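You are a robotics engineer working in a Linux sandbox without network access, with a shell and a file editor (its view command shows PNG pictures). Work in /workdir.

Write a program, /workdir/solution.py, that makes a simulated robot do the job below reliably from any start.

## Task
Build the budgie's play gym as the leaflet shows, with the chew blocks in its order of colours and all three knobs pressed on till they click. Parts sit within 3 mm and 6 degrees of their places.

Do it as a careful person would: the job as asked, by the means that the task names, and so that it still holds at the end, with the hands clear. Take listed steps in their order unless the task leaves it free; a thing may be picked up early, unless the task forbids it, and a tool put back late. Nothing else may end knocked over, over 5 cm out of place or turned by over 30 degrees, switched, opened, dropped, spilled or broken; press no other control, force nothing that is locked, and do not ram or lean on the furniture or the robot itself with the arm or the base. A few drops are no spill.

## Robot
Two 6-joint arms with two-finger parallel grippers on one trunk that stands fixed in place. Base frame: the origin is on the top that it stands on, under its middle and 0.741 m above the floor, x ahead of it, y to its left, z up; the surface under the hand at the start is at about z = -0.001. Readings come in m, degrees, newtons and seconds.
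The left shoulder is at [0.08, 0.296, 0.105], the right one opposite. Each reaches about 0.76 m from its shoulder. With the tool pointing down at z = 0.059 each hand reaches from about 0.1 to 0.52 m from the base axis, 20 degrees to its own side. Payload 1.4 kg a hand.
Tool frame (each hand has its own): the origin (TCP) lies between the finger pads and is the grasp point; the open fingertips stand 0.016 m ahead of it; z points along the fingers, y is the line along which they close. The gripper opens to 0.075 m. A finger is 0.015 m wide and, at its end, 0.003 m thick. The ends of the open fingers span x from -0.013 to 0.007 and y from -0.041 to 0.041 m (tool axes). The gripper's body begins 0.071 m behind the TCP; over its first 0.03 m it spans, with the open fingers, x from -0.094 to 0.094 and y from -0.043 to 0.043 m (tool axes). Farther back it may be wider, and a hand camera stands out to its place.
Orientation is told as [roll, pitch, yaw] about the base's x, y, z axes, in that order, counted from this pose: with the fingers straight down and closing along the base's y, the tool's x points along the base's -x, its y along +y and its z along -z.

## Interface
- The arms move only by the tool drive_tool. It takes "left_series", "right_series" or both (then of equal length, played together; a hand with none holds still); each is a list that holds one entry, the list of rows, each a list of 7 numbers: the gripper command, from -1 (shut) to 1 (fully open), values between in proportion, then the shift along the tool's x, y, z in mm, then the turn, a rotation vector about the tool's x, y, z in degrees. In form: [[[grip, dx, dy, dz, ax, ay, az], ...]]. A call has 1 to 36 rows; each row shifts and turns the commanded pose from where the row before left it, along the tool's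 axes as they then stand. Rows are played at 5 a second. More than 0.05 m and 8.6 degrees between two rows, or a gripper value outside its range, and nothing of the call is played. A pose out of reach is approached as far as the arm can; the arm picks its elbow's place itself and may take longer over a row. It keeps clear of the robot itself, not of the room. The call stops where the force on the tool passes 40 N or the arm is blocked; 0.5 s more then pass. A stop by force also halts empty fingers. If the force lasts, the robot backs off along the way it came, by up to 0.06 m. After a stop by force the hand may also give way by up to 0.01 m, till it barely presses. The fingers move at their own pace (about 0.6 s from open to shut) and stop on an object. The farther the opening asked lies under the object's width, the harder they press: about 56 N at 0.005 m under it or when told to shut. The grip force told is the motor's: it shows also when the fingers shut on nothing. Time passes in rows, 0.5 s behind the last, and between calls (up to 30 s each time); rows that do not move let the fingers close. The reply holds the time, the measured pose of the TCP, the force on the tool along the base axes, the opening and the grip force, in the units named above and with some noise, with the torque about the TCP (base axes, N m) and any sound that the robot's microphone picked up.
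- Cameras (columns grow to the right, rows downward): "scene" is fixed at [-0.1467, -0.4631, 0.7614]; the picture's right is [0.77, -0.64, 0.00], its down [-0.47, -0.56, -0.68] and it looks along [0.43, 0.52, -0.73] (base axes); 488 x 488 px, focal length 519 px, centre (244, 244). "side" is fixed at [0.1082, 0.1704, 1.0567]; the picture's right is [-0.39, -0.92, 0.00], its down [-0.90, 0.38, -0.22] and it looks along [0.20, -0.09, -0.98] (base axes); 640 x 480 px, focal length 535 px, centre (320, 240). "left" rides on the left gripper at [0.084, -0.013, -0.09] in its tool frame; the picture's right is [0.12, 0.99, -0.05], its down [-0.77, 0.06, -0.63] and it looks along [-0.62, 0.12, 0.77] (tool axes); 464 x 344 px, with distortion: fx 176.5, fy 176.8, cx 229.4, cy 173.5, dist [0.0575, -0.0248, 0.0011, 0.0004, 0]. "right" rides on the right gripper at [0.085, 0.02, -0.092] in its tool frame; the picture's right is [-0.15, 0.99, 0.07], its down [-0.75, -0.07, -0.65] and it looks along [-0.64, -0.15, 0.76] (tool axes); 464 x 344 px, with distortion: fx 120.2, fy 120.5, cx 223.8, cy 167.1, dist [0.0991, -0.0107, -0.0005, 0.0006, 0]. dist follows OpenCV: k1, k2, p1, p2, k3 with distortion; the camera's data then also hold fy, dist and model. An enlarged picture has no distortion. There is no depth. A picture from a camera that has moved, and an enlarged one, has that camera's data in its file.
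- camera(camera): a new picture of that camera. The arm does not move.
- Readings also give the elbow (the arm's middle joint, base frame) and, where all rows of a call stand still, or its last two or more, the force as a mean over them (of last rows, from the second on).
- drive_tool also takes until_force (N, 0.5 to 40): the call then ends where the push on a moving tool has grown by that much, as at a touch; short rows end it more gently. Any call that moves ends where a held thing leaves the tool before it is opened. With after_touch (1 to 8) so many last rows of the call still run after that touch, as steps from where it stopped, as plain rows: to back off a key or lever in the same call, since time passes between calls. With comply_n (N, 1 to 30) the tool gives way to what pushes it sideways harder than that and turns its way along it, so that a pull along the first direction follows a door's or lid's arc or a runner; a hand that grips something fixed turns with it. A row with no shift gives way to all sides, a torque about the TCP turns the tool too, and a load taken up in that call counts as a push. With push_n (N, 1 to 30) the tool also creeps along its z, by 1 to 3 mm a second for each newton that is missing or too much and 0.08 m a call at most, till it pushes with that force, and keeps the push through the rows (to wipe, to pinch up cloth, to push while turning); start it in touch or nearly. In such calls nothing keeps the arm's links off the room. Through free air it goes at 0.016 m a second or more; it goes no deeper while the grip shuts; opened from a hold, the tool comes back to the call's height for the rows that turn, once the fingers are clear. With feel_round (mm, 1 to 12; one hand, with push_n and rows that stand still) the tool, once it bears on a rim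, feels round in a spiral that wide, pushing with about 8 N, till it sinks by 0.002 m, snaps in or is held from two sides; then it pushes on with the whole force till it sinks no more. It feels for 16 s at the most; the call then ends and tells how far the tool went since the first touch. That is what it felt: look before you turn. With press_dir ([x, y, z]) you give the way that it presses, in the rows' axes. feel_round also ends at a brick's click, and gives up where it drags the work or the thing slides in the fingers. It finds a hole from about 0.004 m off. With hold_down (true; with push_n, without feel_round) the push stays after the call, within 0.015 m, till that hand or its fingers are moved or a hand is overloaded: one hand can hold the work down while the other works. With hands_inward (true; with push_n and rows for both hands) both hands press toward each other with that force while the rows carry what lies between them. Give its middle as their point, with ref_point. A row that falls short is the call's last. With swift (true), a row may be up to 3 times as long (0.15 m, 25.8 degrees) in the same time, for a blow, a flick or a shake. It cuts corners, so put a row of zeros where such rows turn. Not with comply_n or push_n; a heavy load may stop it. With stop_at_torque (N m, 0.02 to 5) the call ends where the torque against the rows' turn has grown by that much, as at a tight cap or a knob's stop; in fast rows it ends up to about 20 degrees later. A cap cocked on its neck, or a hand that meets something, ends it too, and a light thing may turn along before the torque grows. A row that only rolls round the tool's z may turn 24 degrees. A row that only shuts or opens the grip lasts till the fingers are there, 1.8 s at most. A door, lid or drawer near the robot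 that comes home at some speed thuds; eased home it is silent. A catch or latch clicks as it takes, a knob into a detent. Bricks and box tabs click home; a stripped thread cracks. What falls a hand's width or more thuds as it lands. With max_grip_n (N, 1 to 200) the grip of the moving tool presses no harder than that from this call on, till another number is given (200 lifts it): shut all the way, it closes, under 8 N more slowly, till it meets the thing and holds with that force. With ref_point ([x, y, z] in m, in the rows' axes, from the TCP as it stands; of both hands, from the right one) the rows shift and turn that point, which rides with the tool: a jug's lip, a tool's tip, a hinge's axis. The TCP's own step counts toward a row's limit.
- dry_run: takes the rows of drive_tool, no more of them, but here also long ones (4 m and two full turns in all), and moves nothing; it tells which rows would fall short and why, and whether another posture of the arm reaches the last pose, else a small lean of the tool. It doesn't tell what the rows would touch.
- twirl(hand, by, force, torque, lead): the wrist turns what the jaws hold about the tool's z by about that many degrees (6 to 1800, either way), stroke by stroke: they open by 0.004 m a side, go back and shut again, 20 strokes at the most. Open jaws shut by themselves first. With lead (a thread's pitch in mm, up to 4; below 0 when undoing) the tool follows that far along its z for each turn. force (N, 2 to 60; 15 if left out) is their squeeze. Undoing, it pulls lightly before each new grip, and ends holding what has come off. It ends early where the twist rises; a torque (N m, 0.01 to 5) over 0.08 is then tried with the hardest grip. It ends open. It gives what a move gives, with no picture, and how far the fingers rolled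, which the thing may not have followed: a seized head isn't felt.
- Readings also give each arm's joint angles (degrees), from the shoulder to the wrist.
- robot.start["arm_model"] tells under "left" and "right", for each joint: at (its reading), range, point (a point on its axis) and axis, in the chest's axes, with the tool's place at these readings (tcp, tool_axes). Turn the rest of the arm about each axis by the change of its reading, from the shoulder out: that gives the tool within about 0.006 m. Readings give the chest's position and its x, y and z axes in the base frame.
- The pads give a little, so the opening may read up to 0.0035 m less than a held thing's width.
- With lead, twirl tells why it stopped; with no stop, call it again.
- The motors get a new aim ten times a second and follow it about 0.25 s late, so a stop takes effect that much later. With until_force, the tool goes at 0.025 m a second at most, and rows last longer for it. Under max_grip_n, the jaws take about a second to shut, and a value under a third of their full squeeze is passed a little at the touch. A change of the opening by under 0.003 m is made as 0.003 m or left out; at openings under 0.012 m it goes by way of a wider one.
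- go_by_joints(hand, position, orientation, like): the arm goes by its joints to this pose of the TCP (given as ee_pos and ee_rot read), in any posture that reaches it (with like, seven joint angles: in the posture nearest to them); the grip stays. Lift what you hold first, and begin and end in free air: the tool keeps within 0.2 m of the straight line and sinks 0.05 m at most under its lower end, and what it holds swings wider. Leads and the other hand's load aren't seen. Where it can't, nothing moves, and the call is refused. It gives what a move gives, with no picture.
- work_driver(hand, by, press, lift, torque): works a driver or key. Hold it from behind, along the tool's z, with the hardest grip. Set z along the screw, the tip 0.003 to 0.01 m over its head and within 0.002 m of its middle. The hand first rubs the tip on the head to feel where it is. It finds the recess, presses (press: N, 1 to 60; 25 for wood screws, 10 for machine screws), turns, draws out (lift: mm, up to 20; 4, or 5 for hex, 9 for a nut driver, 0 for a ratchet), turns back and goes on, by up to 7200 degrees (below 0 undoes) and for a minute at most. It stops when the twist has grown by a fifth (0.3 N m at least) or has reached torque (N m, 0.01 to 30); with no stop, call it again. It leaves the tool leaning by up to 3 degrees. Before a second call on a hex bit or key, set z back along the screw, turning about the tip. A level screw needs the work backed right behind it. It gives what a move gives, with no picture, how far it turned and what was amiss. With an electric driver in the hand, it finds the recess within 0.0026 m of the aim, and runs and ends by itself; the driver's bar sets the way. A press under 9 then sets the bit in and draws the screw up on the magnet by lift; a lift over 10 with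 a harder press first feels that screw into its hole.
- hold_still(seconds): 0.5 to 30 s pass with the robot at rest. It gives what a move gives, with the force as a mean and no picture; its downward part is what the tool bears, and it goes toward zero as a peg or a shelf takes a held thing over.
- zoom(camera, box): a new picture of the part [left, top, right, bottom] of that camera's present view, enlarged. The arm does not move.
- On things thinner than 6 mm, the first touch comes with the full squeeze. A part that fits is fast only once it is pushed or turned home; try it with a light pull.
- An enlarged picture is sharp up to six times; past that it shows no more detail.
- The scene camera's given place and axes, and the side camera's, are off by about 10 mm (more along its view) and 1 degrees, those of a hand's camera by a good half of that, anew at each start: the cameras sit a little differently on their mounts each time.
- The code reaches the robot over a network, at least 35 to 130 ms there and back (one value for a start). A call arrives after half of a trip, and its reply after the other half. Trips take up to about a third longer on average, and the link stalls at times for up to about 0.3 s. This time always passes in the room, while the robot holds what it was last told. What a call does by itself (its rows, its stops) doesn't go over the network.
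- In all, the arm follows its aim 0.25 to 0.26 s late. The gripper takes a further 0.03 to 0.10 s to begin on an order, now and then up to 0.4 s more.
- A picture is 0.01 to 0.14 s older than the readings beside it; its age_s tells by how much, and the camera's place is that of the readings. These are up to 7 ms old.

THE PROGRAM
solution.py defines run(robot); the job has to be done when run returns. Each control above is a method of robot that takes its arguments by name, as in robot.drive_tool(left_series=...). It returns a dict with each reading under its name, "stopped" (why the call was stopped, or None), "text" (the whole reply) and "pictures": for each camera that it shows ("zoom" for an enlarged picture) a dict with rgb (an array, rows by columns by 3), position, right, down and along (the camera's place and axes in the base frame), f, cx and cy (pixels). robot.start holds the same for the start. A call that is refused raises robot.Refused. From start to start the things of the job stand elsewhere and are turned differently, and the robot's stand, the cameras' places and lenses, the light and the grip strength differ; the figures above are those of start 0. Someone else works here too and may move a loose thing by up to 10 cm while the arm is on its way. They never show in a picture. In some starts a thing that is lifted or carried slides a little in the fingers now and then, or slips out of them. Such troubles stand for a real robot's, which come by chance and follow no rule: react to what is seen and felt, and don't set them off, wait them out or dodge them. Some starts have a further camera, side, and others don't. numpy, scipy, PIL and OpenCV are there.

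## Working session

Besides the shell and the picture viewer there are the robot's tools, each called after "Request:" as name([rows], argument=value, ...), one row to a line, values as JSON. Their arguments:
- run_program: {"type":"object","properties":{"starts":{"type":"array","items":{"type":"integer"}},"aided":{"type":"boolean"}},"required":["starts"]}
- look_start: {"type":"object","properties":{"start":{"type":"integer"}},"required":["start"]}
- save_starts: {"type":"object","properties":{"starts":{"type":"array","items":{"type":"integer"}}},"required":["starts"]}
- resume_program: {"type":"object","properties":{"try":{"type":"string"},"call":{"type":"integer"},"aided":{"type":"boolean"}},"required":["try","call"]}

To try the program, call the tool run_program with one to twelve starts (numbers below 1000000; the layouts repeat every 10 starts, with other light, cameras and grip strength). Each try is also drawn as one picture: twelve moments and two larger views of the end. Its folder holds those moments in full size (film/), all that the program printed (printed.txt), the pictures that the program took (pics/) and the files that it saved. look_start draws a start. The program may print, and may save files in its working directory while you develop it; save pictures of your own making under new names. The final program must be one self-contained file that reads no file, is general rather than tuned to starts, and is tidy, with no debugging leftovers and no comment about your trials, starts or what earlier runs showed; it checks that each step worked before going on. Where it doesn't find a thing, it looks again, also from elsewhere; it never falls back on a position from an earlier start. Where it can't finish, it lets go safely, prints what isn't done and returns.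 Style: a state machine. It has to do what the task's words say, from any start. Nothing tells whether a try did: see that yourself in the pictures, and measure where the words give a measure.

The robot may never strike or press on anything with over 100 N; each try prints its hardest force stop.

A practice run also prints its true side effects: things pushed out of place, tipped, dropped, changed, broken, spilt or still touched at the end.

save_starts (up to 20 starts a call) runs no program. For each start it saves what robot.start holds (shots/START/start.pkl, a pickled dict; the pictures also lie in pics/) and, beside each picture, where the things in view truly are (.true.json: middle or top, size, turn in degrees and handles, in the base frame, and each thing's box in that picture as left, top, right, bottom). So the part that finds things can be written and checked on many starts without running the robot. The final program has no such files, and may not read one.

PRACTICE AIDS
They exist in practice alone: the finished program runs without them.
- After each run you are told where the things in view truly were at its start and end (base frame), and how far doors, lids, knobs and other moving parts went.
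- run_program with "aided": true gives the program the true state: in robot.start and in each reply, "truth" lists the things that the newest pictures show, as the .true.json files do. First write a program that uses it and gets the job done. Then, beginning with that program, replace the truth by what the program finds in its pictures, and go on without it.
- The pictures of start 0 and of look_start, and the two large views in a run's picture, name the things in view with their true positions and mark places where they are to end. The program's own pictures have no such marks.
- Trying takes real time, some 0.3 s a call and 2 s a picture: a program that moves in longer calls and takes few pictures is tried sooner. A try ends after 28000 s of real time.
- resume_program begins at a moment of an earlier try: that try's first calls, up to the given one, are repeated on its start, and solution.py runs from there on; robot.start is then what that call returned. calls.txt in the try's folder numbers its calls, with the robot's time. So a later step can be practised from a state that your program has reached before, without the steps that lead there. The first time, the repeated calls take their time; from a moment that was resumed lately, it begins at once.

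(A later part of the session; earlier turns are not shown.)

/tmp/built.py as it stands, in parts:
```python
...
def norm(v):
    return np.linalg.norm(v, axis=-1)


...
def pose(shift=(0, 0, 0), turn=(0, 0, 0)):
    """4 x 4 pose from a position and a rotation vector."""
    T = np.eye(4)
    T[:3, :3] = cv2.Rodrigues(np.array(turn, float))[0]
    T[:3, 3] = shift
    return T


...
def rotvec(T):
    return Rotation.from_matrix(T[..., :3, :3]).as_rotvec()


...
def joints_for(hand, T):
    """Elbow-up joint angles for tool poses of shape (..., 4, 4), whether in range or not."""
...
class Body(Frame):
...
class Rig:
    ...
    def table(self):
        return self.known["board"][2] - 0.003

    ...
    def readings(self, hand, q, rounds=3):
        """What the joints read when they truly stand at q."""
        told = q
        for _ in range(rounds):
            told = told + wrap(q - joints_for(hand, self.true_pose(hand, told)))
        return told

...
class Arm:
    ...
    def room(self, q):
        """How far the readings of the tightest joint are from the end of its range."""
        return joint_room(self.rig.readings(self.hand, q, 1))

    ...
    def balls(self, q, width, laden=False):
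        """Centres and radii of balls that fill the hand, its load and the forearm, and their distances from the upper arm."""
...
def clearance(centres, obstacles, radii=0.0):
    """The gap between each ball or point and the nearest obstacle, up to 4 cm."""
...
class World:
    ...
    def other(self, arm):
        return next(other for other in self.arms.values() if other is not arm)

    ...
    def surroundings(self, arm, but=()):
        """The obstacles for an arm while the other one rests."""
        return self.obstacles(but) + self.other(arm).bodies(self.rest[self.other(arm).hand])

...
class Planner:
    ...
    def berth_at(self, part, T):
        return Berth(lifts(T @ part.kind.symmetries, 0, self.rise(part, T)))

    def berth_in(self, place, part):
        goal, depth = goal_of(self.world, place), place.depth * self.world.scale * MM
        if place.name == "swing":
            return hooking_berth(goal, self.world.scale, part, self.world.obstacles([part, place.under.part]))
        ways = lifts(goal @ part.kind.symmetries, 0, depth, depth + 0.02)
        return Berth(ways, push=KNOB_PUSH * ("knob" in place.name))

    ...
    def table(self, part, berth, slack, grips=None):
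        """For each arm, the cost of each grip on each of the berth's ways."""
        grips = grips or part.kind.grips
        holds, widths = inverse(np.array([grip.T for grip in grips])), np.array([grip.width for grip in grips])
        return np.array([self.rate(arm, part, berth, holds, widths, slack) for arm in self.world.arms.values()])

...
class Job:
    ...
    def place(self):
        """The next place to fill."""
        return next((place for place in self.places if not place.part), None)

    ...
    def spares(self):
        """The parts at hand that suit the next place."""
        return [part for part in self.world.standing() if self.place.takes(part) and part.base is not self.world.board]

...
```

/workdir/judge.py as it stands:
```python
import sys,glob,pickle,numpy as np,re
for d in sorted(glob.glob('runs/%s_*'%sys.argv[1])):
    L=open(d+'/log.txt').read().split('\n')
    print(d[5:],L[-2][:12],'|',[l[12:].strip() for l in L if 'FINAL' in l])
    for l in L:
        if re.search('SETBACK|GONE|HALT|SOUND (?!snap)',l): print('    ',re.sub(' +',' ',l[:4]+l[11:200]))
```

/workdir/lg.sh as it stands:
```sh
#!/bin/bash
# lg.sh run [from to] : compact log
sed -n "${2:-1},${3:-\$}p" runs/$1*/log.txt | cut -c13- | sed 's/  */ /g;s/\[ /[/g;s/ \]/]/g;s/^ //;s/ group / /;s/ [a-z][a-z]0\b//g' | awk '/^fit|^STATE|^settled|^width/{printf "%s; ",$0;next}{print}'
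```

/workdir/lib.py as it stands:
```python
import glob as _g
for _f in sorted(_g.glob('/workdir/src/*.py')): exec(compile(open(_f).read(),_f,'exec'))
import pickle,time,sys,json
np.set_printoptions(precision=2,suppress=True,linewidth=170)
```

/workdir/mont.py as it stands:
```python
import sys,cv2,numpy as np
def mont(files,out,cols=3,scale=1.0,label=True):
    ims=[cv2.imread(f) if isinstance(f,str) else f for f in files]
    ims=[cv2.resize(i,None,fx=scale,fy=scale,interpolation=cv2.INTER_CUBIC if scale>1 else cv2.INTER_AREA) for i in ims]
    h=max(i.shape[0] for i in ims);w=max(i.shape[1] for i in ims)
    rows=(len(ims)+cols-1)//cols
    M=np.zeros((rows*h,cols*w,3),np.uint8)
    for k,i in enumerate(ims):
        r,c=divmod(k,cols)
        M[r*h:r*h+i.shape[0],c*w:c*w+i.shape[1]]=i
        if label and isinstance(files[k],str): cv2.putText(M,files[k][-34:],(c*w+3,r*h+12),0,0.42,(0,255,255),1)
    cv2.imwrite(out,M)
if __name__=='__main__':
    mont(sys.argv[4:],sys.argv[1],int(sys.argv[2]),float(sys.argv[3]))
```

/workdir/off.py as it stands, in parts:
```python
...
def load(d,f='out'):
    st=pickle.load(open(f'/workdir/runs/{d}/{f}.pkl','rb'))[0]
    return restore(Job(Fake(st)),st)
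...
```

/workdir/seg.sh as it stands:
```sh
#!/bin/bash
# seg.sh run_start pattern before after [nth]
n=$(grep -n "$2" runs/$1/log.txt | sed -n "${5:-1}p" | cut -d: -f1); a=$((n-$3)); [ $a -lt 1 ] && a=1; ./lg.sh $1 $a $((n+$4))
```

Request:
run_program(starts=[160,161,162,163,164,165,166,167,168,169], aided=true)

```text
start 160: the program ran to its end; ended at 1097 s after 909 calls; force stops 0; side effects: none; picture: runs/035_start160/film.png
truly, at the start (base frame, m): play gym board middle [0.304, 0.16, 0.015], turned -174.0 degrees; swing post middle [0.485, 0.461, 0.103], turned -79.0 degrees; swing post middle [0.47, 0.34, 0.103], turned 99.0 degrees; top beam middle [0.214, 0.35, 0.006], turned 170.0 degrees; yellow swing middle [0.394, -0.272, 0.009], turned -78.0 degrees; ladder side middle [0.422, 0.407, 0.054], turned 83.0 degrees; ladder side middle [0.371, 0.413, 0.054], turned 83.0 degrees; ladder rung middle [0.162, 0.004, 0.006], turned -96.0 degrees; ladder rung middle [0.256, -0.044, 0.006], turned -99.0 degrees; ladder rung middle [0.204, -0.138, 0.006], turned -90.0 degrees; chew post middle [0.477, 0.4, 0.065], turned -113.0 degrees; orange chew block middle [0.447, -0.07, 0.009], turned -83.0 degrees; blue chew block middle [0.345, -0.116, 0.009], turned -23.0 degrees; green chew block middle [0.183, -0.315, 0.009], turned 71.0 degrees; pink chew block middle [0.502, -0.142, 0.009], turned -118.0 degrees; treat cup middle [0.398, -0.167, 0.017], turned -155.0 degrees
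truly, at the end (base frame, m): play gym board middle [0.304, 0.16, 0.015], turned -174.0 degrees; swing post middle [0.285, 0.098, 0.107], turned -140.0 degrees; swing post middle [0.427, 0.114, 0.107], turned 66.0 degrees; top beam middle [0.356, 0.106, 0.189], turned -174.0 degrees; yellow swing middle [0.356, 0.106, 0.147], turned -174.0 degrees; ladder side middle [0.352, 0.231, 0.061], turned -174.0 degrees; ladder side middle [0.359, 0.17, 0.061], turned -174.0 degrees; ladder rung middle [0.319, 0.196, 0.097], turned -174.0 degrees; ladder rung middle [0.392, 0.205, 0.048], turned -174.0 degrees; ladder rung middle [0.356, 0.2, 0.072], turned -174.0 degrees; chew post middle [0.207, 0.103, 0.069], turned -147.0 degrees; orange chew block middle [0.208, 0.104, 0.053], turned -83.0 degrees; blue chew block middle [0.207, 0.104, 0.072], turned 4.0 degrees; green chew block middle [0.207, 0.104, 0.09], turned 96.0 degrees; pink chew block middle [0.208, 0.104, 0.109], turned -84.0 degrees; treat cup middle [0.206, 0.193, 0.035], turned -115.0 degrees
The blocks go on in this order: orange, blue, green, pink
PICK: the purple knob is not where it was
The play gym is built.

start 161: the program ran to its end; ended at 360 s after 232 calls; force stops 0; side effects: none; picture: runs/035_start161/film.png
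truly, at the start (base frame, m): play gym board middle [0.39, -0.235, 0.013], turned -69.0 degrees; swing post middle [0.438, 0.143, 0.095], turned 66.0 degrees; swing post middle [0.468, 0.034, 0.095], turned -122.0 degrees; top beam middle [0.144, -0.107, 0.004], turned -23.0 degrees; yellow swing middle [0.548, -0.481, 0.008], turned -52.0 degrees; ladder side middle [0.403, 0.075, 0.05], turned 105.0 degrees; ladder side middle [0.358, 0.062, 0.05], turned 105.0 degrees; ladder rung middle [0.252, -0.38, 0.005], turned -85.0 degrees; ladder rung middle [0.341, -0.453, 0.005], turned -58.0 degrees; ladder rung middle [0.414, -0.547, 0.005], turned -37.0 degrees; chew post middle [0.453, 0.088, 0.059], turned 86.0 degrees; orange chew block middle [0.546, -0.305, 0.007], turned -128.0 degrees; blue chew block middle [0.208, -0.582, 0.007], turned -78.0 degrees; green chew block middle [0.535, -0.372, 0.007], turned -72.0 degrees; pink chew block middle [0.189, -0.334, 0.007], turned 160.0 degrees; treat cup middle [0.406, -0.709, 0.015], turned -165.0 degrees
truly, at the end (base frame, m): play gym board middle [0.39, -0.235, 0.013], turned -69.0 degrees; swing post middle [0.438, 0.143, 0.095], turned 66.0 degrees; swing post middle [0.468, 0.034, 0.095], turned -122.0 degrees; top beam middle [0.144, -0.107, 0.004], turned -23.0 degrees; yellow swing middle [0.548, -0.481, 0.008], turned -52.0 degrees; ladder side middle [0.367, -0.188, 0.055], turned -69.0 degrees; ladder side middle [0.358, 0.062, 0.05], turned 105.0 degrees; ladder rung middle [0.252, -0.38, 0.005], turned -85.0 degrees; ladder rung middle [0.341, -0.453, 0.005], turned -58.0 degrees; ladder rung middle [0.414, -0.547, 0.005], turned -37.0 degrees; chew post middle [0.453, 0.088, 0.059], turned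 86.0 degrees; orange chew block middle [0.546, -0.305, 0.007], turned -128.0 degrees; blue chew block middle [0.208, -0.582, 0.007], turned -78.0 degrees; green chew block middle [0.535, -0.372, 0.007], turned -72.0 degrees; pink chew block middle [0.189, -0.334, 0.007], turned 160.0 degrees; treat cup middle [0.406, -0.709, 0.015], turned -165.0 degrees
The blocks go on in this order: orange, blue, green, pink
CHOOSE: the rack is not where it was
CHOOSE: the rack is not where it was
CHOOSE: the rack is not where it was
CHOOSE: the rack is not where it was
CHOOSE: the rack is not where it was
CHOOSE: the rack is not where it was
CHOOSE: the rack is not where it was
CHOOSE: the rack is not where it was
CHOOSE: the rack is not where it was
Not done: ladder side, rung, rung, rung, chew post, cup, block, block, block, block, purple knob, swing post, swing post, beam, red knob, red knob, swing

start 162: the program ran to its end; ended at 948 s after 896 calls; force stops 0; side effects: none; picture: runs/035_start162/film.png
truly, at the start (base frame, m): play gym board middle [0.247, 0.053, 0.013], turned -121.0 degrees; swing post middle [0.487, 0.243, 0.096], turned 108.0 degrees; swing post middle [0.501, 0.298, 0.096], turned 71.0 degrees; top beam middle [0.236, 0.301, 0.005], turned 133.0 degrees; yellow swing middle [0.403, -0.354, 0.008], turned -99.0 degrees; ladder side middle [0.451, 0.311, 0.05], turned 76.0 degrees; ladder side middle [0.405, 0.323, 0.05], turned 76.0 degrees; ladder rung middle [0.188, -0.157, 0.006], turned -80.0 degrees; ladder rung middle [0.304, -0.188, 0.006], turned -97.0 degrees; ladder rung middle [0.251, -0.254, 0.006], turned -78.0 degrees; chew post middle [0.516, 0.353, 0.06], turned 151.0 degrees; blue chew block middle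 [0.447, -0.146, 0.008], turned -107.0 degrees; orange chew block middle [0.43, -0.061, 0.008], turned 71.0 degrees; green chew block middle [0.346, -0.106, 0.008], turned 110.0 degrees; pink chew block middle [0.05, -0.109, 0.008], turned -100.0 degrees; treat cup middle [0.318, -0.311, 0.015], turned -110.0 degrees
truly, at the end (base frame, m): play gym board middle [0.247, 0.053, 0.013], turned -121.0 degrees; swing post middle [0.351, 0.117, 0.099], turned 92.0 degrees; swing post middle [0.282, 0.004, 0.099], turned 25.0 degrees; top beam middle [0.316, 0.061, 0.175], turned -121.0 degrees; yellow swing middle [0.317, 0.06, 0.136], turned -121.0 degrees; ladder side middle [0.223, 0.129, 0.056], turned -121.0 degrees; ladder side middle [0.271, 0.099, 0.056], turned -121.0 degrees; ladder rung middle [0.246, 0.114, 0.067], turned -121.0 degrees; ladder rung middle [0.264, 0.144, 0.044], turned -121.0 degrees; ladder rung middle [0.229, 0.085, 0.089], turned 59.0 degrees; chew post middle [0.234, -0.05, 0.064], turned 111.0 degrees; blue chew block middle [0.234, -0.049, 0.049], turned -118.0 degrees; orange chew block middle [0.235, -0.049, 0.066], turned 61.0 degrees; green chew block middle [0.234, -0.049, 0.083], turned 151.0 degrees; pink chew block middle [0.234, -0.049, 0.1], turned 151.0 degrees; treat cup middle [0.167, 0.0, 0.032], turned -40.0 degrees
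The blocks go on in this order: blue, orange, green, pink
FIT: the board is not where it was
The play gym is built.

start 163: the program ran to its end; ended at 1124 s after 1016 calls; force stops 0; side effects: none; picture: runs/035_start163/film.png
truly, at the start (base frame, m): play gym board middle [0.349, 0.093, 0.007], turned -106.0 degrees; swing post middle [0.55, 0.273, 0.099], turned -58.0 degrees; swing post middle [0.567, 0.334, 0.099], turned 131.0 degrees; top beam middle [0.329, 0.441, -0.003], turned 154.0 degrees; yellow swing middle [0.379, -0.319, 0.001], turned -123.0 degrees; ladder side middle [0.511, 0.35, 0.048], turned 75.0 degrees; ladder side middle [0.46, 0.364, 0.048], turned 75.0 degrees; ladder rung middle [0.161, 0.037, -0.002], turned -90.0 degrees; ladder rung middle [0.293, -0.122, -0.002], turned -106.0 degrees; ladder rung middle [0.287, -0.186, -0.002], turned -93.0 degrees; chew post middle [0.584, 0.396, 0.059], turned 7.0 degrees; blue chew block middle [0.181, 0.112, 0.0], turned 104.0 degrees; orange chew block middle [0.24, -0.318, 0.0], turned 58.0 degrees; green chew block middle [0.299, -0.253, 0.0], turned -96.0 degrees; pink chew block middle [0.49, 0.062, 0.0], turned -105.0 degrees; treat cup middle [0.514, 0.152, 0.009], turned 24.0 degrees
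truly, at the end (base frame, m): play gym board middle [0.349, 0.093, 0.007], turned -106.0 degrees; swing post middle [0.442, 0.192, 0.103], turned -74.0 degrees; swing post middle [0.401, 0.05, 0.103], turned 100.0 degrees; top beam middle [0.422, 0.121, 0.188], turned 74.0 degrees; yellow swing middle [0.422, 0.122, 0.144], turned -106.0 degrees; ladder side middle [0.3, 0.167, 0.054], turned -106.0 degrees; ladder side middle [0.361, 0.15, 0.054], turned -106.0 degrees; ladder rung middle [0.331, 0.158, 0.067], turned 74.0 degrees; ladder rung middle [0.341, 0.195, 0.041], turned -106.0 degrees; ladder rung middle [0.319, 0.122, 0.092], turned -106.0 degrees; chew post middle [0.365, -0.022, 0.063], turned -19.0 degrees; blue chew block middle [0.365, -0.022, 0.047], turned 164.0 degrees; orange chew block middle [0.365, -0.022, 0.066], turned 73.0 degrees; green chew block middle [0.364, -0.022, 0.085], turned -17.0 degrees; pink chew block middle [0.365, -0.022, 0.104], turned -107.0 degrees; treat cup middle [0.278, 0.012, 0.028], turned -80.0 degrees
The blocks go on in this order: blue, orange, green, pink
PICK: the cup is not where it was
The play gym is built.

start 164: the program ran to its end; ended at 850 s after 476 calls; force stops 0; side effects: none; picture: runs/035_start164/film.png
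truly, at the start (base frame, m): play gym board middle [0.36, 0.182, 0.009], turned -116.0 degrees; swing post middle [0.59, 0.502, 0.096], turned 13.0 degrees; swing post middle [0.564, 0.448, 0.096], turned 25.0 degrees; top beam middle [0.519, 0.202, 0.0], turned 85.0 degrees; yellow swing middle [0.359, -0.195, 0.003], turned -76.0 degrees; ladder side middle [0.514, 0.472, 0.048], turned 64.0 degrees; ladder side middle [0.469, 0.493, 0.048], turned 64.0 degrees; ladder rung middle [0.282, -0.005, 0.0], turned -97.0 degrees; ladder rung middle [0.256, -0.042, 0.0], turned -117.0 degrees; ladder rung middle [0.24, -0.089, 0.0], turned -95.0 degrees; chew post middle [0.538, 0.394, 0.058], turned 115.0 degrees; blue chew block middle [0.443, -0.081, 0.003], turned -137.0 degrees; orange chew block middle [0.345, -0.081, 0.003], turned 157.0 degrees; green chew block middle [0.464, 0.083, 0.003], turned 153.0 degrees; pink chew block middle [0.501, -0.151, 0.003], turned 70.0 degrees; treat cup middle [0.134, 0.158, 0.011], turned -12.0 degrees
truly, at the end (base frame, m): play gym board middle [0.36, 0.182, 0.009], turned -116.0 degrees; swing post middle [0.591, 0.501, 0.096], turned 13.0 degrees; swing post middle [0.565, 0.447, 0.096], turned 25.0 degrees; top beam middle [0.519, 0.202, 0.0], turned 85.0 degrees; yellow swing middle [0.359, -0.195, 0.003], turned -76.0 degrees; ladder side middle [0.38, 0.233, 0.054], turned -116.0 degrees; ladder side middle [0.466, 0.494, 0.048], turned 64.0 degrees; ladder rung middle [0.282, -0.005, 0.0], turned -97.0 degrees; ladder rung middle [0.256, -0.042, 0.0], turned -117.0 degrees; ladder rung middle [0.24, -0.089, 0.0], turned -95.0 degrees; chew post middle [0.538, 0.393, 0.058], turned 114.0 degrees; blue chew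 block middle [0.443, -0.081, 0.003], turned -137.0 degrees; orange chew block middle [0.345, -0.081, 0.003], turned 157.0 degrees; green chew block middle [0.464, 0.083, 0.003], turned 153.0 degrees; pink chew block middle [0.501, -0.151, 0.003], turned 70.0 degrees; treat cup middle [0.134, 0.158, 0.011], turned -12.0 degrees
The blocks go on in this order: blue, orange, green, pink
PICK: the ladder side is not where it was
SURVEY: no ladder side is to be found
SURVEY: no ladder side is to be found
SURVEY: no ladder side is to be found
SURVEY: no ladder side is to be found
SURVEY: no ladder side is to be found
SURVEY: no ladder side is to be found
SURVEY: no ladder side is to be found
SURVEY: no ladder side is to be found
SURVEY: no ladder side is to be found
Not done: ladder side, rung, rung, rung, chew post, cup, block, block, block, block, purple knob, swing post, swing post, beam, red knob, red knob, swing

start 165: the program ran to its end; ended at 1576 s after 1383 calls; force stops 0; side effects: none; picture: runs/035_start165/film.png
truly, at the start (base frame, m): play gym board middle [0.224, 0.109, 0.004], turned 168.0 degrees; swing post middle [0.544, 0.472, 0.087], turned -89.0 degrees; swing post middle [0.531, 0.36, 0.087], turned -73.0 degrees; top beam middle [0.23, 0.423, -0.004], turned 159.0 degrees; yellow swing middle [0.441, -0.232, 0.0], turned -97.0 degrees; ladder side middle [0.486, 0.422, 0.041], turned 83.0 degrees; ladder side middle [0.439, 0.427, 0.041], turned 83.0 degrees; ladder rung middle [0.268, -0.032, -0.003], turned -110.0 degrees; ladder rung middle [0.216, -0.082, -0.003], turned -81.0 degrees; ladder rung middle [0.209, -0.188, -0.003], turned -124.0 degrees; chew post middle [0.538, 0.416, 0.051], turned -11.0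 degrees; orange chew block middle [0.562, -0.127, -0.001], turned -85.0 degrees; blue chew block middle [0.309, -0.155, -0.001], turned -163.0 degrees; green chew block middle [0.384, -0.139, -0.001], turned 82.0 degrees; pink chew block middle [0.49, -0.114, -0.001], turned 156.0 degrees; treat cup middle [0.121, -0.044, 0.006], turned -56.0 degrees
truly, at the end (base frame, m): play gym board middle [0.224, 0.109, 0.004], turned 168.0 degrees; swing post middle [0.19, 0.06, 0.091], turned -169.0 degrees; swing post middle [0.32, 0.033, 0.091], turned -125.0 degrees; top beam middle [0.255, 0.047, 0.166], turned -12.0 degrees; yellow swing middle [0.256, 0.047, 0.127], turned 168.0 degrees; ladder side middle [0.287, 0.158, 0.047], turned 169.0 degrees; ladder side middle [0.276, 0.102, 0.047], turned 168.0 degrees; ladder rung middle [0.248, 0.136, 0.081], turned -12.0 degrees; ladder rung middle [0.315, 0.123, 0.035], turned -12.0 degrees; ladder rung middle [0.282, 0.13, 0.058], turned -12.0 degrees; chew post middle [0.123, 0.086, 0.055], turned -63.0 degrees; orange chew block middle [0.124, 0.086, 0.04], turned -101.0 degrees; blue chew block middle [0.123, 0.086, 0.057], turned -102.0 degrees; green chew block middle [0.124, 0.086, 0.074], turned 169.0 degrees; pink chew block middle [0.124, 0.086, 0.091], turned 168.0 degrees; treat cup middle [0.147, 0.166, 0.023], turned 3.0 degrees
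The blocks go on in this order: orange, blue, green, pink
FIT: the swing did not stay in its place
SURVEY: no swing is to be found
FIT: the swing is not seen to sit in the fingers as it did
FIT: the swing is not seen to sit in the fingers as it did
The play gym is built.

start 166: the program ran to its end; ended at 579 s after 484 calls; force stops 0; side effects: none; picture: runs/035_start166/film.png
truly, at the start (base frame, m): play gym board middle [0.334, -0.186, 0.009], turned -96.0 degrees; swing post middle [0.447, 0.118, 0.099], turned 134.0 degrees; swing post middle [0.435, -0.005, 0.099], turned -57.0 degrees; top beam middle [0.1, -0.066, 0.0], turned 111.0 degrees; yellow swing middle [0.462, -0.593, 0.004], turned -132.0 degrees; ladder side middle [0.385, 0.062, 0.049], turned 84.0 degrees; ladder side middle [0.334, 0.067, 0.049], turned 84.0 degrees; ladder rung middle [0.257, -0.405, 0.001], turned -88.0 degrees; ladder rung middle [0.34, -0.456, 0.001], turned -84.0 degrees; ladder rung middle [0.355, -0.489, 0.001], turned -77.0 degrees; chew post middle [0.441, 0.057, 0.06], turned 123.0 degrees; orange chew block middle [0.647, -0.497, 0.003], turned -158.0 degrees; blue chew block middle [0.463, -0.139, 0.003], turned 100.0 degrees; green chew block middle [0.182, -0.217, 0.003], turned 171.0 degrees; pink chew block middle [0.434, -0.428, 0.003], turned -130.0 degrees; treat cup middle [0.246, -0.522, 0.011], turned 18.0 degrees
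truly, at the end (base frame, m): play gym board middle [0.334, -0.186, 0.009], turned -96.0 degrees; swing post middle [0.447, 0.119, 0.099], turned 135.0 degrees; swing post middle [0.436, -0.004, 0.099], turned -57.0 degrees; top beam middle [0.1, -0.066, 0.0], turned 111.0 degrees; yellow swing middle [0.462, -0.593, 0.004], turned -132.0 degrees; ladder side middle [0.275, -0.122, 0.056], turned -96.0 degrees; ladder side middle [0.336, -0.129, 0.056], turned -96.0 degrees; ladder rung middle [0.301, -0.163, 0.092], turned -97.0 degrees; ladder rung middle [0.309, -0.089, 0.043], turned -97.0 degrees; ladder rung middle [0.305, -0.125, 0.067], turned -97.0 degrees; chew post middle [0.369, -0.293, 0.064], turned 123.0 degrees; orange chew block middle [0.67, -0.484, 0.003], turned -157.0 degrees; blue chew block middle [0.463, -0.139, 0.003], turned 100.0 degrees; green chew block middle [0.182, -0.217, 0.003], turned 171.0 degrees; pink chew block middle [0.434, -0.428, 0.003], turned -130.0 degrees; treat cup middle [0.28, -0.274, 0.03], turned 49.0 degrees
The blocks go on in this order: orange, blue, green, pink
SHOVE: the block is not where it was
SHOVE: the block is not where it was
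SHOVE: the block is not where it was
SHOVE: the block is not where it was
SHOVE: the block is not where it was
SHOVE: the block is not where it was
SHOVE: the block is not where it was
SHOVE: the block is not where it was
SHOVE: the block is not where it was
Not done: block, block, block, block, purple knob, swing post, swing post, beam, red knob, red knob, swing

start 167: the program ran to its end; ended at 1238 s after 1010 calls; force stops 0; side effects: none; picture: runs/035_start167/film.png
truly, at the start (base frame, m): play gym board middle [0.344, 0.089, 0.013], turned -103.0 degrees; swing post middle [0.519, 0.313, 0.099], turned -146.0 degrees; swing post middle [0.493, 0.26, 0.099], turned 129.0 degrees; top beam middle [0.203, 0.303, 0.004], turned -84.0 degrees; yellow swing middle [0.388, -0.318, 0.008], turned -64.0 degrees; ladder side middle [0.47, 0.337, 0.052], turned 64.0 degrees; ladder side middle [0.426, 0.359, 0.052], turned 64.0 degrees; ladder rung middle [0.309, -0.102, 0.005], turned -126.0 degrees; ladder rung middle [0.25, -0.14, 0.005], turned -92.0 degrees; ladder rung middle [0.264, -0.192, 0.005], turned -99.0 degrees; chew post middle [0.545, 0.367, 0.062], turned 59.0 degrees; orange chew block middle [0.395, -0.175, 0.007], turned -122.0 degrees; blue chew block middle [0.023, -0.086, 0.007], turned 116.0 degrees; green chew block middle [0.25, -0.244, 0.007], turned 44.0 degrees; pink chew block middle [0.166, 0.01, 0.007], turned 124.0 degrees; treat cup middle [0.146, -0.148, 0.015], turned 8.0 degrees
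truly, at the end (base frame, m): play gym board middle [0.344, 0.089, 0.013], turned -103.0 degrees; swing post middle [0.395, 0.053, 0.103], turned 166.0 degrees; swing post middle [0.425, 0.188, 0.103], turned 128.0 degrees; top beam middle [0.41, 0.12, 0.183], turned 77.0 degrees; yellow swing middle [0.411, 0.12, 0.142], turned -103.0 degrees; ladder side middle [0.295, 0.157, 0.058], turned -103.0 degrees; ladder side middle [0.352, 0.144, 0.058], turned -103.0 degrees; ladder rung middle [0.33, 0.185, 0.045], turned -103.0 degrees; ladder rung middle [0.324, 0.15, 0.069], turned -103.0 degrees; ladder rung middle [0.316, 0.116, 0.093], turned -103.0 degrees; chew post middle [0.366, -0.017, 0.066], turned 40.0 degrees; orange chew block middle [0.365, -0.017, 0.051], turned -104.0 degrees; blue chew block middle [0.366, -0.017, 0.069], turned 76.0 degrees; green chew block middle [0.366, -0.018, 0.087], turned 77.0 degrees; pink chew block middle [0.366, -0.018, 0.104], turned 167.0 degrees; treat cup middle [0.282, 0.01, 0.033], turned 28.0 degrees
The blocks go on in this order: orange, blue, green, pink
SHOVE: a pose was out of reach
SHOVE: a pose was out of reach
PICK: a pose was out of reach
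PICK: a pose was out of reach
PICK: a pose was out of reach
The play gym is built.

start 168: the program ran to its end; ended at 962 s after 865 calls; force stops 0; side effects: none; picture: runs/035_start168/film.png
truly, at the start (base frame, m): play gym board middle [0.376, 0.131, 0.014], turned -109.0 degrees; swing post middle [0.477, 0.358, 0.098], turned -45.0 degrees; swing post middle [0.453, 0.305, 0.098], turned 82.0 degrees; top beam middle [0.202, 0.283, 0.005], turned -129.0 degrees; yellow swing middle [0.43, -0.293, 0.009], turned -119.0 degrees; ladder side middle [0.429, 0.38, 0.052], turned 65.0 degrees; ladder side middle [0.385, 0.4, 0.052], turned 65.0 degrees; ladder rung middle [0.21, -0.039, 0.006], turned -87.0 degrees; ladder rung middle [0.302, -0.099, 0.006], turned -99.0 degrees; ladder rung middle [0.201, -0.177, 0.006], turned -124.0 degrees; chew post middle [0.502, 0.411, 0.062], turned -128.0 degrees; orange chew block middle [0.544, -0.131, 0.008], turned 16.0 degrees; blue chew block middle [0.189, 0.178, 0.008], turned 110.0 degrees; green chew block middle [0.295, -0.202, 0.008], turned -179.0 degrees; pink chew block middle [0.303, -0.3, 0.008], turned -96.0 degrees; treat cup middle [0.091, 0.045, 0.016], turned 130.0 degrees
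truly, at the end (base frame, m): play gym board middle [0.376, 0.131, 0.014], turned -109.0 degrees; swing post middle [0.421, 0.089, 0.102], turned -84.0 degrees; swing post middle [0.465, 0.218, 0.102], turned 74.0 degrees; top beam middle [0.443, 0.154, 0.18], turned -109.0 degrees; yellow swing middle [0.444, 0.155, 0.14], turned -109.0 degrees; ladder side middle [0.334, 0.202, 0.058], turned -109.0 degrees; ladder side middle [0.389, 0.182, 0.058], turned -109.0 degrees; ladder rung middle [0.373, 0.225, 0.045], turned -110.0 degrees; ladder rung middle [0.361, 0.192, 0.069], turned -109.0 degrees; ladder rung middle [0.35, 0.159, 0.092], turned -110.0 degrees; chew post middle [0.385, 0.025, 0.065], turned -138.0 degrees; orange chew block middle [0.385, 0.025, 0.051], turned 72.0 degrees; blue chew block middle [0.386, 0.025, 0.068], turned 70.0 degrees; green chew block middle [0.385, 0.025, 0.086], turned -110.0 degrees; pink chew block middle [0.385, 0.025, 0.103], turned -20.0 degrees; treat cup middle [0.307, 0.06, 0.033], turned 130.0 degrees
The blocks go on in this order: orange, blue, green, pink
FIT: the beam sits badly in the fingers
FIT: the beam sits badly in the fingers
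FIT: the beam sits badly in the fingers
FIT: the beam sits badly in the fingers
The play gym is built.

start 169: the program ran to its end; ended at 1602 s after 1076 calls; force stops 0; side effects: none; picture: runs/035_start169/film.png
truly, at the start (base frame, m): play gym board middle [0.247, -0.117, 0.01], turned -173.0 degrees; swing post middle [0.432, 0.19, 0.098], turned -8.0 degrees; swing post middle [0.462, 0.071, 0.098], turned 52.0 degrees; top beam middle [0.129, 0.114, 0.0], turned 179.0 degrees; yellow swing middle [0.464, -0.497, 0.004], turned -130.0 degrees; ladder side middle [0.392, 0.117, 0.049], turned 104.0 degrees; ladder side middle [0.343, 0.104, 0.049], turned 104.0 degrees; ladder rung middle [0.289, -0.27, 0.001], turned -91.0 degrees; ladder rung middle [0.307, -0.375, 0.001], turned -106.0 degrees; ladder rung middle [0.371, -0.437, 0.001], turned -90.0 degrees; chew post middle [0.447, 0.13, 0.06], turned -175.0 degrees; blue chew block middle [0.262, -0.47, 0.004], turned 86.0 degrees; orange chew block middle [0.242, -0.388, 0.004], turned 135.0 degrees; green chew block middle [0.154, -0.582, 0.004], turned 88.0 degrees; pink chew block middle [0.394, -0.605, 0.004], turned -110.0 degrees; treat cup middle [0.139, -0.453, 0.012], turned -79.0 degrees
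truly, at the end (base frame, m): play gym board middle [0.247, -0.117, 0.01], turned -173.0 degrees; swing post middle [0.432, 0.189, 0.098], turned -8.0 degrees; swing post middle [0.394, -0.217, 0.097], turned 22.0 degrees; top beam middle [0.129, 0.114, 0.0], turned 179.0 degrees; yellow swing middle [0.464, -0.497, 0.004], turned -130.0 degrees; ladder side middle [0.295, -0.045, 0.056], turned -173.0 degrees; ladder side middle [0.302, -0.106, 0.056], turned -173.0 degrees; ladder rung middle [0.335, -0.071, 0.043], turned 7.0 degrees; ladder rung middle [0.262, -0.079, 0.092], turned 7.0 degrees; ladder rung middle [0.299, -0.076, 0.067], turned 7.0 degrees; chew post middle [0.152, -0.175, 0.064], turned 87.0 degrees; blue chew block middle [0.151, -0.175, 0.048], turned -173.0 degrees; orange chew block middle [0.151, -0.175, 0.067], turned -173.0 degrees; green chew block middle [0.152, -0.175, 0.085], turned -172.0 degrees; pink chew block middle [0.151, -0.175, 0.103], turned -83.0 degrees; treat cup middle [0.149, -0.085, 0.03], turned 91.0 degrees
The blocks go on in this order: blue, orange, green, pink
SURVEY: no block is to be found
SURVEY: no block is to be found
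SURVEY: no block is to be found
SURVEY: no block is to be found
FIT: the block sits badly in the fingers
FIT: the block sits badly in the fingers
SET_DOWN: the block sits badly in the fingers
FIT: the board is not where it was
FIT: the board is not where it was
FIT: the board is not where it was
FIT: the board is not where it was
FIT: the board is not where it was
FIT: the board is not where it was
FIT: the board is not where it was
FIT: the board is not where it was
FIT: the board is not where it was
Not done: swing post, swing post, beam, red knob, red knob, swing
```

```bash
cd /workdir && python3 judge.py 035 | cut -c1-330 | awk '!seen[substr($0,10)]++'; ./seg.sh 035_start161 SETBACK 32 8 | cut -c1-260
```

```text
035_start160  909 1097.4  | ['FINAL side 0.2/0 side 0.0/0 rung 0.0/0 rung 0.1/0 rung 0.3/0 post 0.7/0 cup 0.5/0 lock 0.3/0 lock 1.4/1 lock 0.2/1 lock 0.6/1 knob 0.8/0 post 0.1/0 post 0.3/0 beam 0.7/1 knob 0.0/0 knob 0.2/0 wing 0.7/2']
      531 SETBACK the purple knob is not where it was
035_start161  230  357.4  | []
      182 SETBACK the rack is not where it was
035_start162  896  947.8  | ['FINAL side 0.3/0 side 0.0/0 rung 0.9/0 rung 1.7/0 rung 0.5/0 post 0.4/0 cup 0.7/0 lock 0.5/3 lock 0.4/3 lock 0.3/3 lock 0.4/3 knob 0.7/0 post 0.0/0 post 0.3/0 beam 2.1/2 knob 0.0/0 knob 0.1/0 wing 1.1/1']
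      564 SETBACK the board is not where it was
035_start163 1016 1124.4  | ['FINAL side 0.0/0 side 0.0/0 rung 0.0/0 rung 0.0/0 rung 0.0/0 post 0.5/0 cup 0.6/0 lock 1.1/0 lock 0.4/1 lock 0.3/1 lock 0.6/1 knob 0.4/1 post 0.0/0 post 0.5/0 beam 0.9/1 knob 0.0/0 knob 0.2/0 wing 0.9/1']
      408 SETBACK the cup is not where it was
035_start164  473  842.9  | []
      125 HALT [] [ 28.01 41.7 52.15 69.37 -10.89 -34.58] [ 27.33 40.73 52.39 69.12 -11.63 -35.05]
      125 SETBACK the ladder side is not where it was
      237 SETBACK no ladder side is to be found
035_start165 1383 1575.9  | ['FINAL side 0.2/0 side 0.1/0 rung 0.2/0 rung 0.5/0 rung 1.1/0 post 0.3/0 cup 0.5/0 lock 0.8/0 lock 0.5/1 lock 0.3/0 lock 0.3/0 knob 0.3/1 post 0.1/0 post 0.2/0 beam 0.4/0 knob 0.0/0 knob 0.0/0 wing 1.2/1']
      948 SOUND thud
      963 SETBACK the swing did not stay in its place
     1132 SETBACK no swing is to be found
     1288 SETBACK the swing is not seen to sit in the fingers as it did
035_start166  482  576.0  | []
      450 SETBACK the block is not where it was
035_start167 1010 1237.5  | ['FINAL side 1.1/1 side 0.0/0 rung 0.0/0 rung 0.0/0 rung 0.0/0 post 0.7/0 cup 0.3/0 lock 0.4/1 lock 0.4/1 lock 0.5/0 lock 0.5/1 knob 0.6/1 post 0.0/0 post 0.2/0 beam 0.0/0 knob 0.0/0 knob 0.0/0 wing 1.0/2']
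      487 HALT ["right hand out of reach, approached as far as the arm can: row 5 (row 5: the arm would meet the robot's body; short by 0.003 m and 0.0 degrees)"] [112.9 -31.8 156.01 18.51 -4.93
      487 SETBACK a pose was out of reach
      497 HALT ["right hand out of reach, approached as far as the arm can: row 5 (row 5: the arm would meet the robot's body; short by 0.005 m and 0.0 degrees)"] [112.95 -31.95 156.16 18.48 -4.58
      806 HALT ["left hand out of reach, approached as far as the arm can: row 21 (row 21: the arm would meet the robot's body; short by 0.003 m and 1.0 degrees)"] [-67.05 -39.56 155.4 31. -18.5
      811 HALT ["left hand out of reach, approached as far as the arm can: row 16 (row 16: the arm would meet the robot's body; short by 0.004 m and 1.0 degrees)"] [-67.05 -38.87 155.4 32.93 -16.7
      818 HALT ["left hand out of reach, approached as far as the arm can: row 4 (row 4: the arm would meet the robot's body; short by 0.004 m and 0.0 degrees)"] [-59.61 -23.8 151.58 25.69 -9.75 
035_start168  865  961.6  | ['FINAL side 0.6/0 side 0.1/0 rung 0.9/0 rung 0.1/0 rung 0.3/0 post 0.3/0 cup 0.2/0 lock 0.7/1 lock 0.3/1 lock 0.2/0 lock 0.4/1 knob 0.6/1 post 0.3/0 post 0.3/0 beam 1.0/1 knob 0.0/0 knob 0.2/0 wing 1.3/1']
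      644 SETBACK the beam sits badly in the fingers
035_start169 1075 1598.9  | []
      631 SETBACK no block is to be found
      772 SETBACK the block sits badly in the fingers
width 8.9 of 9.2; fit 98 hold si46; fit 99 hold si83; fit 100 hold si83; fit 101 hold si83; hold True [-4.6 0.02 -6.94 0.13 -0.81 -0.04]
STATE FIT ; fit 102 hold si79; fit 103 hold si80; fit 104 hold si80; fit 105 hold si80; hold True [0.17 0.06 -0.27 -0.11 -0.36 -0.02]
fit 106 bo97 si79; seen [-0.99 -2.42 29.38 -0.93 0.63 0.06] T[-1. -0. 0.] 1
fit 107 bo96 si79; seen [2.11 1.17 12.2 0.05 -0.48 0.01] T[-1. -0. -0.] 1
miss 2.18
fit 108 bo95 si78; seen [2.11 -0.99 13.05 -0.01 -1.21 -0.58] T[-0. 0. -0.] 1
miss 2.08
fit 109 bo95 si81; seen [1.2 0.36 17.06 0.35 -0.71 0.24] T[-1. -0. -0.] 1
miss 0.21
entered [-0.72 -0.23 -4.52 -0.33 1.06 -0.04]
down [-0.17 -0.1 0.28 0. 0.03 -0.02]
pushed [-0.26 0.03 -0.17 0.06 -0.14 0.08]
fit 110 bo93 si76; seen [0.05 -0.18 0.25 -0.03 -0.11 -0.04] T[-1. -1. -0.] 0
fit 111 bo94 si81; sits 0.81 [-0.39 0.05 0.15 -0.1 -0.06 -0.06] T[-1. -0. -0.] 0
STATE CHOOSE ck182; PLACE ladder side left inf 
SETBACK the rack is not where it was
STATE RECOVER ; fit 112 ra88 si78 po92 po84 po83; STATE SURVEY ; STATE CHOOSE ck188; PLACE ladder side left inf 
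SETBACK the rack is not where it was
STATE RECOVER ; fit 113 ra87 si82 po92 po87 po82; 
```

```bash
cd /workdir && cat src/g_space.py; cat off.py diag.py
```

```text
# ---------------------------------------------------------------- what stands where, and the ways between

UNSEEN = [Body("unseen", Shape([box_piece((x, 1000), (-1000, 1000), (-50, z))]), UPRIGHT)
          for x, z in ((-100, 70), (290, 115), (370, 215), (500, 290))]
FIXTURES = [Body("pole", POLE, UPRIGHT, margin=3 * MM)] + [Body("foot", ARM_FOOT, pose(ARM_BASE[hand])) for hand in HANDS]
JOINT_REACH = np.array([0.35, 0.35, 0.3, 0.22, 0.18, 0.1])
RESTS = [(bearing, *reach) for bearing in (30, 50, 70) for reach in ((0.18, 0.3, 42), (0.18, 0.22, 25), (0.28, 0.24, 25))]


def posture(hand, bearing, radius, height, lean):
    """Joint angles for a tool that leans outward; the bearing counts away from the other arm."""
    base = pose(ARM_BASE[hand] * [1, 1, 0], np.sign(ARM_BASE[hand][1]) * bearing * DEG * Z)
    return joints_for(hand, base @ pose((radius, 0, height), (180 - lean) * DEG * Y))


def clearance(centres, obstacles, radii=0.0):
    """The gap between each ball or point and the nearest obstacle, up to 4 cm."""
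    flat, radii = centres.reshape(-1, 3).T.copy(), np.broadcast_to(radii, centres.shape[:-1]).ravel()
    gaps, low, high = np.full(len(radii), 0.04), (flat - radii).min(1), (flat + radii).max(1)
    for body in obstacles:
        shape, middle = body.shape, body.middle
        if norm(np.clip(middle, low, high) - middle) < shape.radius + 0.05:
            local = body.T[:3, :3].T @ (flat - middle[:, None])
            near = np.flatnonzero((np.abs(local) - (shape.high - shape.middle + body.margin)[:, None]).max(0) - radii < gaps)
            if len(near):
                gaps[near] = np.minimum(gaps[near], shape.distance(local[:, near].T + shape.middle) - body.margin - radii[near])
    return gaps.reshape(centres.shape[:-1])


class World:
    def __init__(self, rig, arms):
        self.rig, self.arms = rig, arms
        self.things = [Thing(name, colour) for name, colour in THINGS]
        self.board, self.rack, self.leaflet, self.ball, *self.parts = self.things
        self.rest = {hand: posture(hand, *RESTS[0]) for hand in HANDS}
        self.rescale()

    def rescale(self):
        """Gives the things the kit's size as now known."""
        kinds, self.scale = kit(self.rig.scale), self.rig.scale
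        for thing in self.things:
            if thing is not self.leaflet or thing.T is None:
                thing.kind, thing.shape = kinds[thing.name], kinds[thing.name].shape

    def on(self, base, *place):
        """The pose at a place on the board or rack, given in the kit's nominal millimetres."""
        return base.T @ pose(np.multiply(place, self.scale * MM))

    def named(self, name):
        return [part for part in self.parts if part.name == name]

    def riders(self, base):
        return [part for part in self.parts if part.base is base]

    def put(self, thing, T):
        """Gives a thing a new pose, or None if it is lost, and takes along all that it carries."""
        thing.T = T
        for part in self.parts:
            if part.seat and part.seat.parent is thing:
                self.put(part, None if T is None else T @ part.seat.mean)

    def standing(self, but=()):
        """The things that are found and not in a hand."""
        away = [*but, *(arm.held for arm in self.arms.values())]
        return [thing for thing in self.things if thing.T is not None and thing not in away]

    def other(self, arm):
        return next(other for other in self.arms.values() if other is not arm)

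    def obstacles(self, but=()):
        return self.standing(but) + FIXTURES + (UNSEEN if self.rack.T is None or self.leaflet.T is None else [])

    def surroundings(self, arm, but=()):
        """The obstacles for an arm while the other one rests."""
        return self.obstacles(but) + self.other(arm).bodies(self.rest[self.other(arm).hand])

    def gaps(self, arm, q, width, obstacles, laden=False):
        """For each set of joint angles, the hand's distance from the nearest obstacle and its height over the table.
        The robot keeps clear of itself by its readings, so near its own body those count as well."""
        centres, radii, apart = arm.balls(q, width, laden)
        from_foot = norm(centres - ARM_BASE[arm.hand] - 0.02 * Z) - 0.08
        gaps = np.minimum(np.minimum(apart, from_foot) - radii, clearance(centres, obstacles, radii)).min(1)
        robot = FIXTURES + [Body("shoulder", SHOULDER_SWEEP, pose(ARM_BASE[self.other(arm).hand]))]
        near = clearance(centres, robot, radii).min(1) < 0.035
        if near.any():
            as_read, sizes, _ = arm.balls(self.rig.readings(arm.hand, q[near], 1), np.broadcast_to(width, len(q))[near])
            gaps[near] = np.minimum(gaps[near], clearance(as_read, robot, sizes).min(1) - 5 * MM)
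        return gaps, (centres[..., 2] - radii).min(1) - self.rig.table

    def travel(self, arm, goal):
        """Takes an arm to the goal's joint angles, the more slowly the nearer it passes to things."""
        if norm((arm.q - goal) * JOINT_REACH) > 0.012:
            route = Route(self, arm, goal)
            path = route.plan()
            arm.follow(arm.paced(path, np.clip(0.04 + 6 * route.gaps(path[1:]).min(0), 0.05, 0.2)))

    def park(self, arm):
        self.travel(arm, self.rest[arm.hand])

    def go(self, arm, goal):
        self.park(self.other(arm))
        self.travel(arm, goal)


class Route:
    """A way for an arm that keeps clear of everything, the more so away from its ends."""

    def __init__(self, world, arm, goal):
        self.world, self.arm, self.obstacles = world, arm, world.obstacles() + world.other(arm).bodies()
        self.ends, self.care = np.array([arm.q, goal]), 1.0
        self.end_gaps, self.least_room = self.gaps(self.ends), min(1.5 * DEG, *arm.room(self.ends) - 0.2 * DEG)

    def gaps(self, q):
        return np.array(self.world.gaps(self.arm, q, self.arm.width, self.obstacles, True))

    def stretch(self, start, end):
        """As much of the straight way between two sets of joint angles as is clear, and whether that is all of it."""
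        q = np.linspace(start, end, 3 + int(norm((end - start) * JOINT_REACH) / 0.006))
        away = norm((q[:, None] - self.ends) * JOINT_REACH)
        needed = (self.end_gaps[:, None] - 1.5 * MM + self.care * (0.25 * self.care * away + 2 * away ** 2)).min(2)
        clear = (self.gaps(q) >= np.minimum(needed, self.care ** 0.4 * np.array([[0.025], [0.08]]))).all(0)
        clear = np.logical_and.accumulate((clear & (self.arm.room(q) > self.least_room))[1:])
        return q[:1 + clear.sum()], clear[-1]

    def explore(self):
        """Grows branches from both ends, mostly upward, till two of them meet."""
        trees = [[end[None]] for end in self.ends]
        for step in range(400):
            side, width = step % 2, CHANCE.uniform(0.15, 1.2) ** 2
            centre = trees[side][CHANCE.integers(len(trees[side]))][-1]
            aim = centre + width * (CHANCE.normal(size=6) * 14 - [0, 14, 3, 0, 0, 0]) * DEG
            for tree in (trees[side], trees[1 - side]):
                branch = tree[norm((np.array([branch[-1] for branch in tree]) - aim) * JOINT_REACH).argmin()]
                shoot, whole = self.stretch(branch[-1], aim)
                if not whole and len(shoot) < 4:
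                    break
                tree.append(np.vstack([branch, shoot[1:None if whole else -2]]))
                aim = tree[-1][-1]
            else:
                if whole:
                    return np.vstack([trees[0][-1], trees[1][-1][::-1]])
        return None

    def plan(self):
        """A fine path of joint angles from one end to the other."""
        for self.care in (1.0, 0.45, 0.12):
            path, whole = self.stretch(*self.ends)
            if whole:
                return path
            if (path := self.explore()) is not None:
                for _ in range(60):
                    first, last = np.sort(CHANCE.integers(-2, len(path) + 2, 2)).clip(0, len(path) - 1)
                    short_cut, whole = self.stretch(path[first], path[last])
                    path = np.vstack([path[:first], short_cut, path[last + 1:]]) if whole and last > first + 3 else path
                return path
        raise Setback("there is no clear way for the arm")
import os
os.environ["OMP_NUM_THREADS"]=os.environ["OPENBLAS_NUM_THREADS"]="1"
exec(open('/workdir/lib.py').read())
from mont import mont
import glob,os,pickle,json,sys,time
class Fake:
    def __init__(s,st):
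        s.start=dict(pickle.load(open('/workdir/shots/0/start.pkl','rb')));s.start['pictures']=st['lenses']
exec(open('/workdir/ckpt.py').read())
def log(*a): print(*a)
def TRUE(p): return ''
def load(d,f='out'):
    st=pickle.load(open(f'/workdir/runs/{d}/{f}.pkl','rb'))[0]
    return restore(Job(Fake(st)),st)
def pic(f):
    p=json.load(open(f.replace('.png','.json')));p['rgb']=cv2.imread(f)[:,:,::-1].copy();return p
def overlay(view,bodies,others=()):
    im=view.rgb[:,:,::-1].copy()
    for b in bodies:
        if b.T is None: continue
        for p in outline(view,b,others,count=160).pixels: cv2.circle(im,tuple(np.rint(p*8).astype(int)),6,(255,255,0),-1,cv2.LINE_AA,3)
    return im
__name__='x';exec(open('plantest.py').read())
job=getjob(sys.argv[1]);w=job.world;arm=job.arms[sys.argv[3]]
part=[p for p in w.parts if sys.argv[2] in (p.name,p.colour+p.name)][int(sys.argv[4]) if len(sys.argv)>4 else 0];print(part.middle*1e3)
rows=[]
for gi,g in enumerate(part.kind.grips):
  for k,S in enumerate(part.kind.symmetries):
    T=part.T@S@g.T
    if T[2,2]>0: continue
    q=joints_for(arm.hand,np.array([T@pose(-.03*Z),T,shifted(T,.03*Z)]));room=arm.room(q).min()/DEG
    if room<-3: continue
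    c,r,ap=arm.balls(q,g.width+PICK_SLACK)
    comp=dict(apart=ap-.012-r,foot=norm(c-ARM_BASE[arm.hand]-.02*Z)-.085-r,pole=norm(c[...,:2])-np.interp(c[...,2],(.12,.15),(.072,.042))-r,table=c[...,2]-r-w.rig.table+.005)
    for b in w.obstacles([part]): comp['B'+b.name]=np.minimum(comp.get('B'+b.name,1),clearance(c,[b],r))
    m={k:v.min() for k,v in comp.items()};o=sorted(m,key=m.get)[:4];wi=np.unravel_index(comp[o[0]].argmin(),c.shape[:2])
    rows.append((m[o[0]],'g%d s%d tilt%.0f room%.0f q%s '%(gi,k,np.arccos(-T[2,2]*.9999)/DEG,room,(q[1]/DEG).round())+' '.join('%s%.0f'%(k,m[k]*1e3) for k in o)+' at %s'%(c[wi]*1e3).round()))
for r in sorted(rows)[::-1][:7]: print(r[1])
```

```bash
cd /workdir && cat > d2.py <<'E'
from off import *
job=load(sys.argv[1],sys.argv[2]);w=job.world;pl=job.planner
print(job.place.name)
def why(arm,part,berth,slack):
    rows=[]
    for gi,g in enumerate(part.kind.grips):
      for k,way in enumerate(berth.ways):
        T=way@g.T
        if T[0,2,2]>0.1: continue
        q=joints_for(arm.hand,np.array([T[0]@pose(-.03*Z),*T]));room=arm.room(q).min()/DEG
        if not room>-8: continue
        rq=w.rig.readings(arm.hand,q,1);j=np.minimum(rq-JOINT_LOW,JOINT_HIGH-rq).min(0).argmin()
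        c,r,ap=arm.balls(q,g.width+slack)
        comp=dict(apart=ap-r,foot=norm(c-ARM_BASE[arm.hand]-.02*Z)-.08-r,table=c[...,2]-r-w.rig.table+.005)
        for b in w.surroundings(arm,[part]): comp['B'+b.name]=np.minimum(comp.get('B'+b.name,1),clearance(c,[b],r))
        robot = FIXTURES + [Body("shoulder", SHOULDER_SWEEP, pose(ARM_BASE[w.other(arm).hand]))]
        c2,r2,_=arm.balls(rq,g.width+slack);comp['read']=clearance(c2,robot,r2)-.005
        m={k:v.min() for k,v in comp.items()};o=sorted(m,key=m.get)[:3];wi=np.unravel_index(comp[o[0]].argmin(),c.shape[:2])
        rows.append((min(m[o[0]]*1e3,room),'g%d s%d tilt%.0f room%.0f(j%d) q%s '%(gi,k,np.arccos(-T[0,2,2]*.9999)/DEG,room,j,(q[1]/DEG).round())+' '.join('%s%.0f'%(k,m[k]*1e3) for k in o)+' ball %d at %s'%(wi[1],(c[wi]*1e3).round())))
    for r in sorted(rows)[::-1][:int(sys.argv[3]) if len(sys.argv)>3 else 4]: print('    ',r[1])
for part in job.spares():
    print(part.name,part.colour,part.middle*1e3,rotvec(part.T)/DEG)
    for nm,b,s in(('pick',pl.berth_at(part,part.T),PICK_SLACK),('put',pl.berth_in(job.place,part),RELEASE_SLACK)):
        t=pl.table(part,b,s)
        for a,arm in enumerate(w.arms.values()):
            print(' ',nm,arm.hand,'best %.1f'%t[a].min(),'feasible grips',np.flatnonzero(np.isfinite(t[a]).any(1)))
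            if t[a].min()>8: why(arm,part,b,s)
E
python3 d2.py 035_start161 ck182; grep PLACE runs/035_start161/log.txt | head -2; grep PLACE runs/031_start151/log.txt | head -4
```

```text
ladder side
ladder side green [353.95  56.05  51.68] [ -0.32   0.22 104.52]
  pick left best inf feasible grips []
     g32 s0 tilt10 room-3(j3) q[-35.  18.  90.  65.  -7. -49.] Bball-5 Bswing post5 Bchew post32 ball 41 at [333. 115. 100.]
     g33 s0 tilt20 room6(j3) q[-39.  13.  98.  57. -16. -51.] Bball-7 Bswing post20 read35 ball 37 at [332. 114.  92.]
     g18 s0 tilt10 room1(j3) q[-38.  19.  91.  62.   6.  37.] Bball-7 read35 Bboard40 ball 76 at [329.  88.  93.]
     g34 s0 tilt30 room15(j3) q[-43.   8. 105.  49. -25. -54.] Bball-8 read35 Bswing post36 ball 37 at [331. 113.  91.]
  pick right best inf feasible grips []
     g14 s0 tilt33 room-2(j5) q[ 39.  29.  90.  46. -29. 118.] Bball-1 Bswing post7 read35 ball 68 at [332.  82.  81.]
     g12 s0 tilt62 room32(j4) q[ 39.  25. 100.  18. -53. -46.] Bball-3 Brack7 Bboard17 ball 30 at [332.  85.  89.]
     g24 s0 tilt45 room-3(j5) q[ 36.  28.  99.  33. -41. 119.] Bball-1 Bswing post11 Brack23 ball 68 at [333.  81.  81.]
     g15 s0 tilt22 room-3(j5) q[ 42.  32.  80.  57. -19. 119.] Bball-2 Bswing post18 read35 ball 72 at [332.  81.  87.]
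  put left best 0.2 feasible grips [ 8 11 12]
  put right best 0.5 feasible grips [ 0  1  2  3  4  5  6  7  8 10 14 15 16 17 18 19 20 24 44 45 46 47 48 49 50 53]
 132  201.6 PLACE ladder side right 4.6 
 182  255.4 PLACE ladder side left inf 
 204  320.6 PLACE ladder side right 1.5 
 242  358.2 PLACE ladder side right 3.7 
 281  399.5 PLACE rung right 2.1 
 323  434.2 PLACE rung right 2.0 
```

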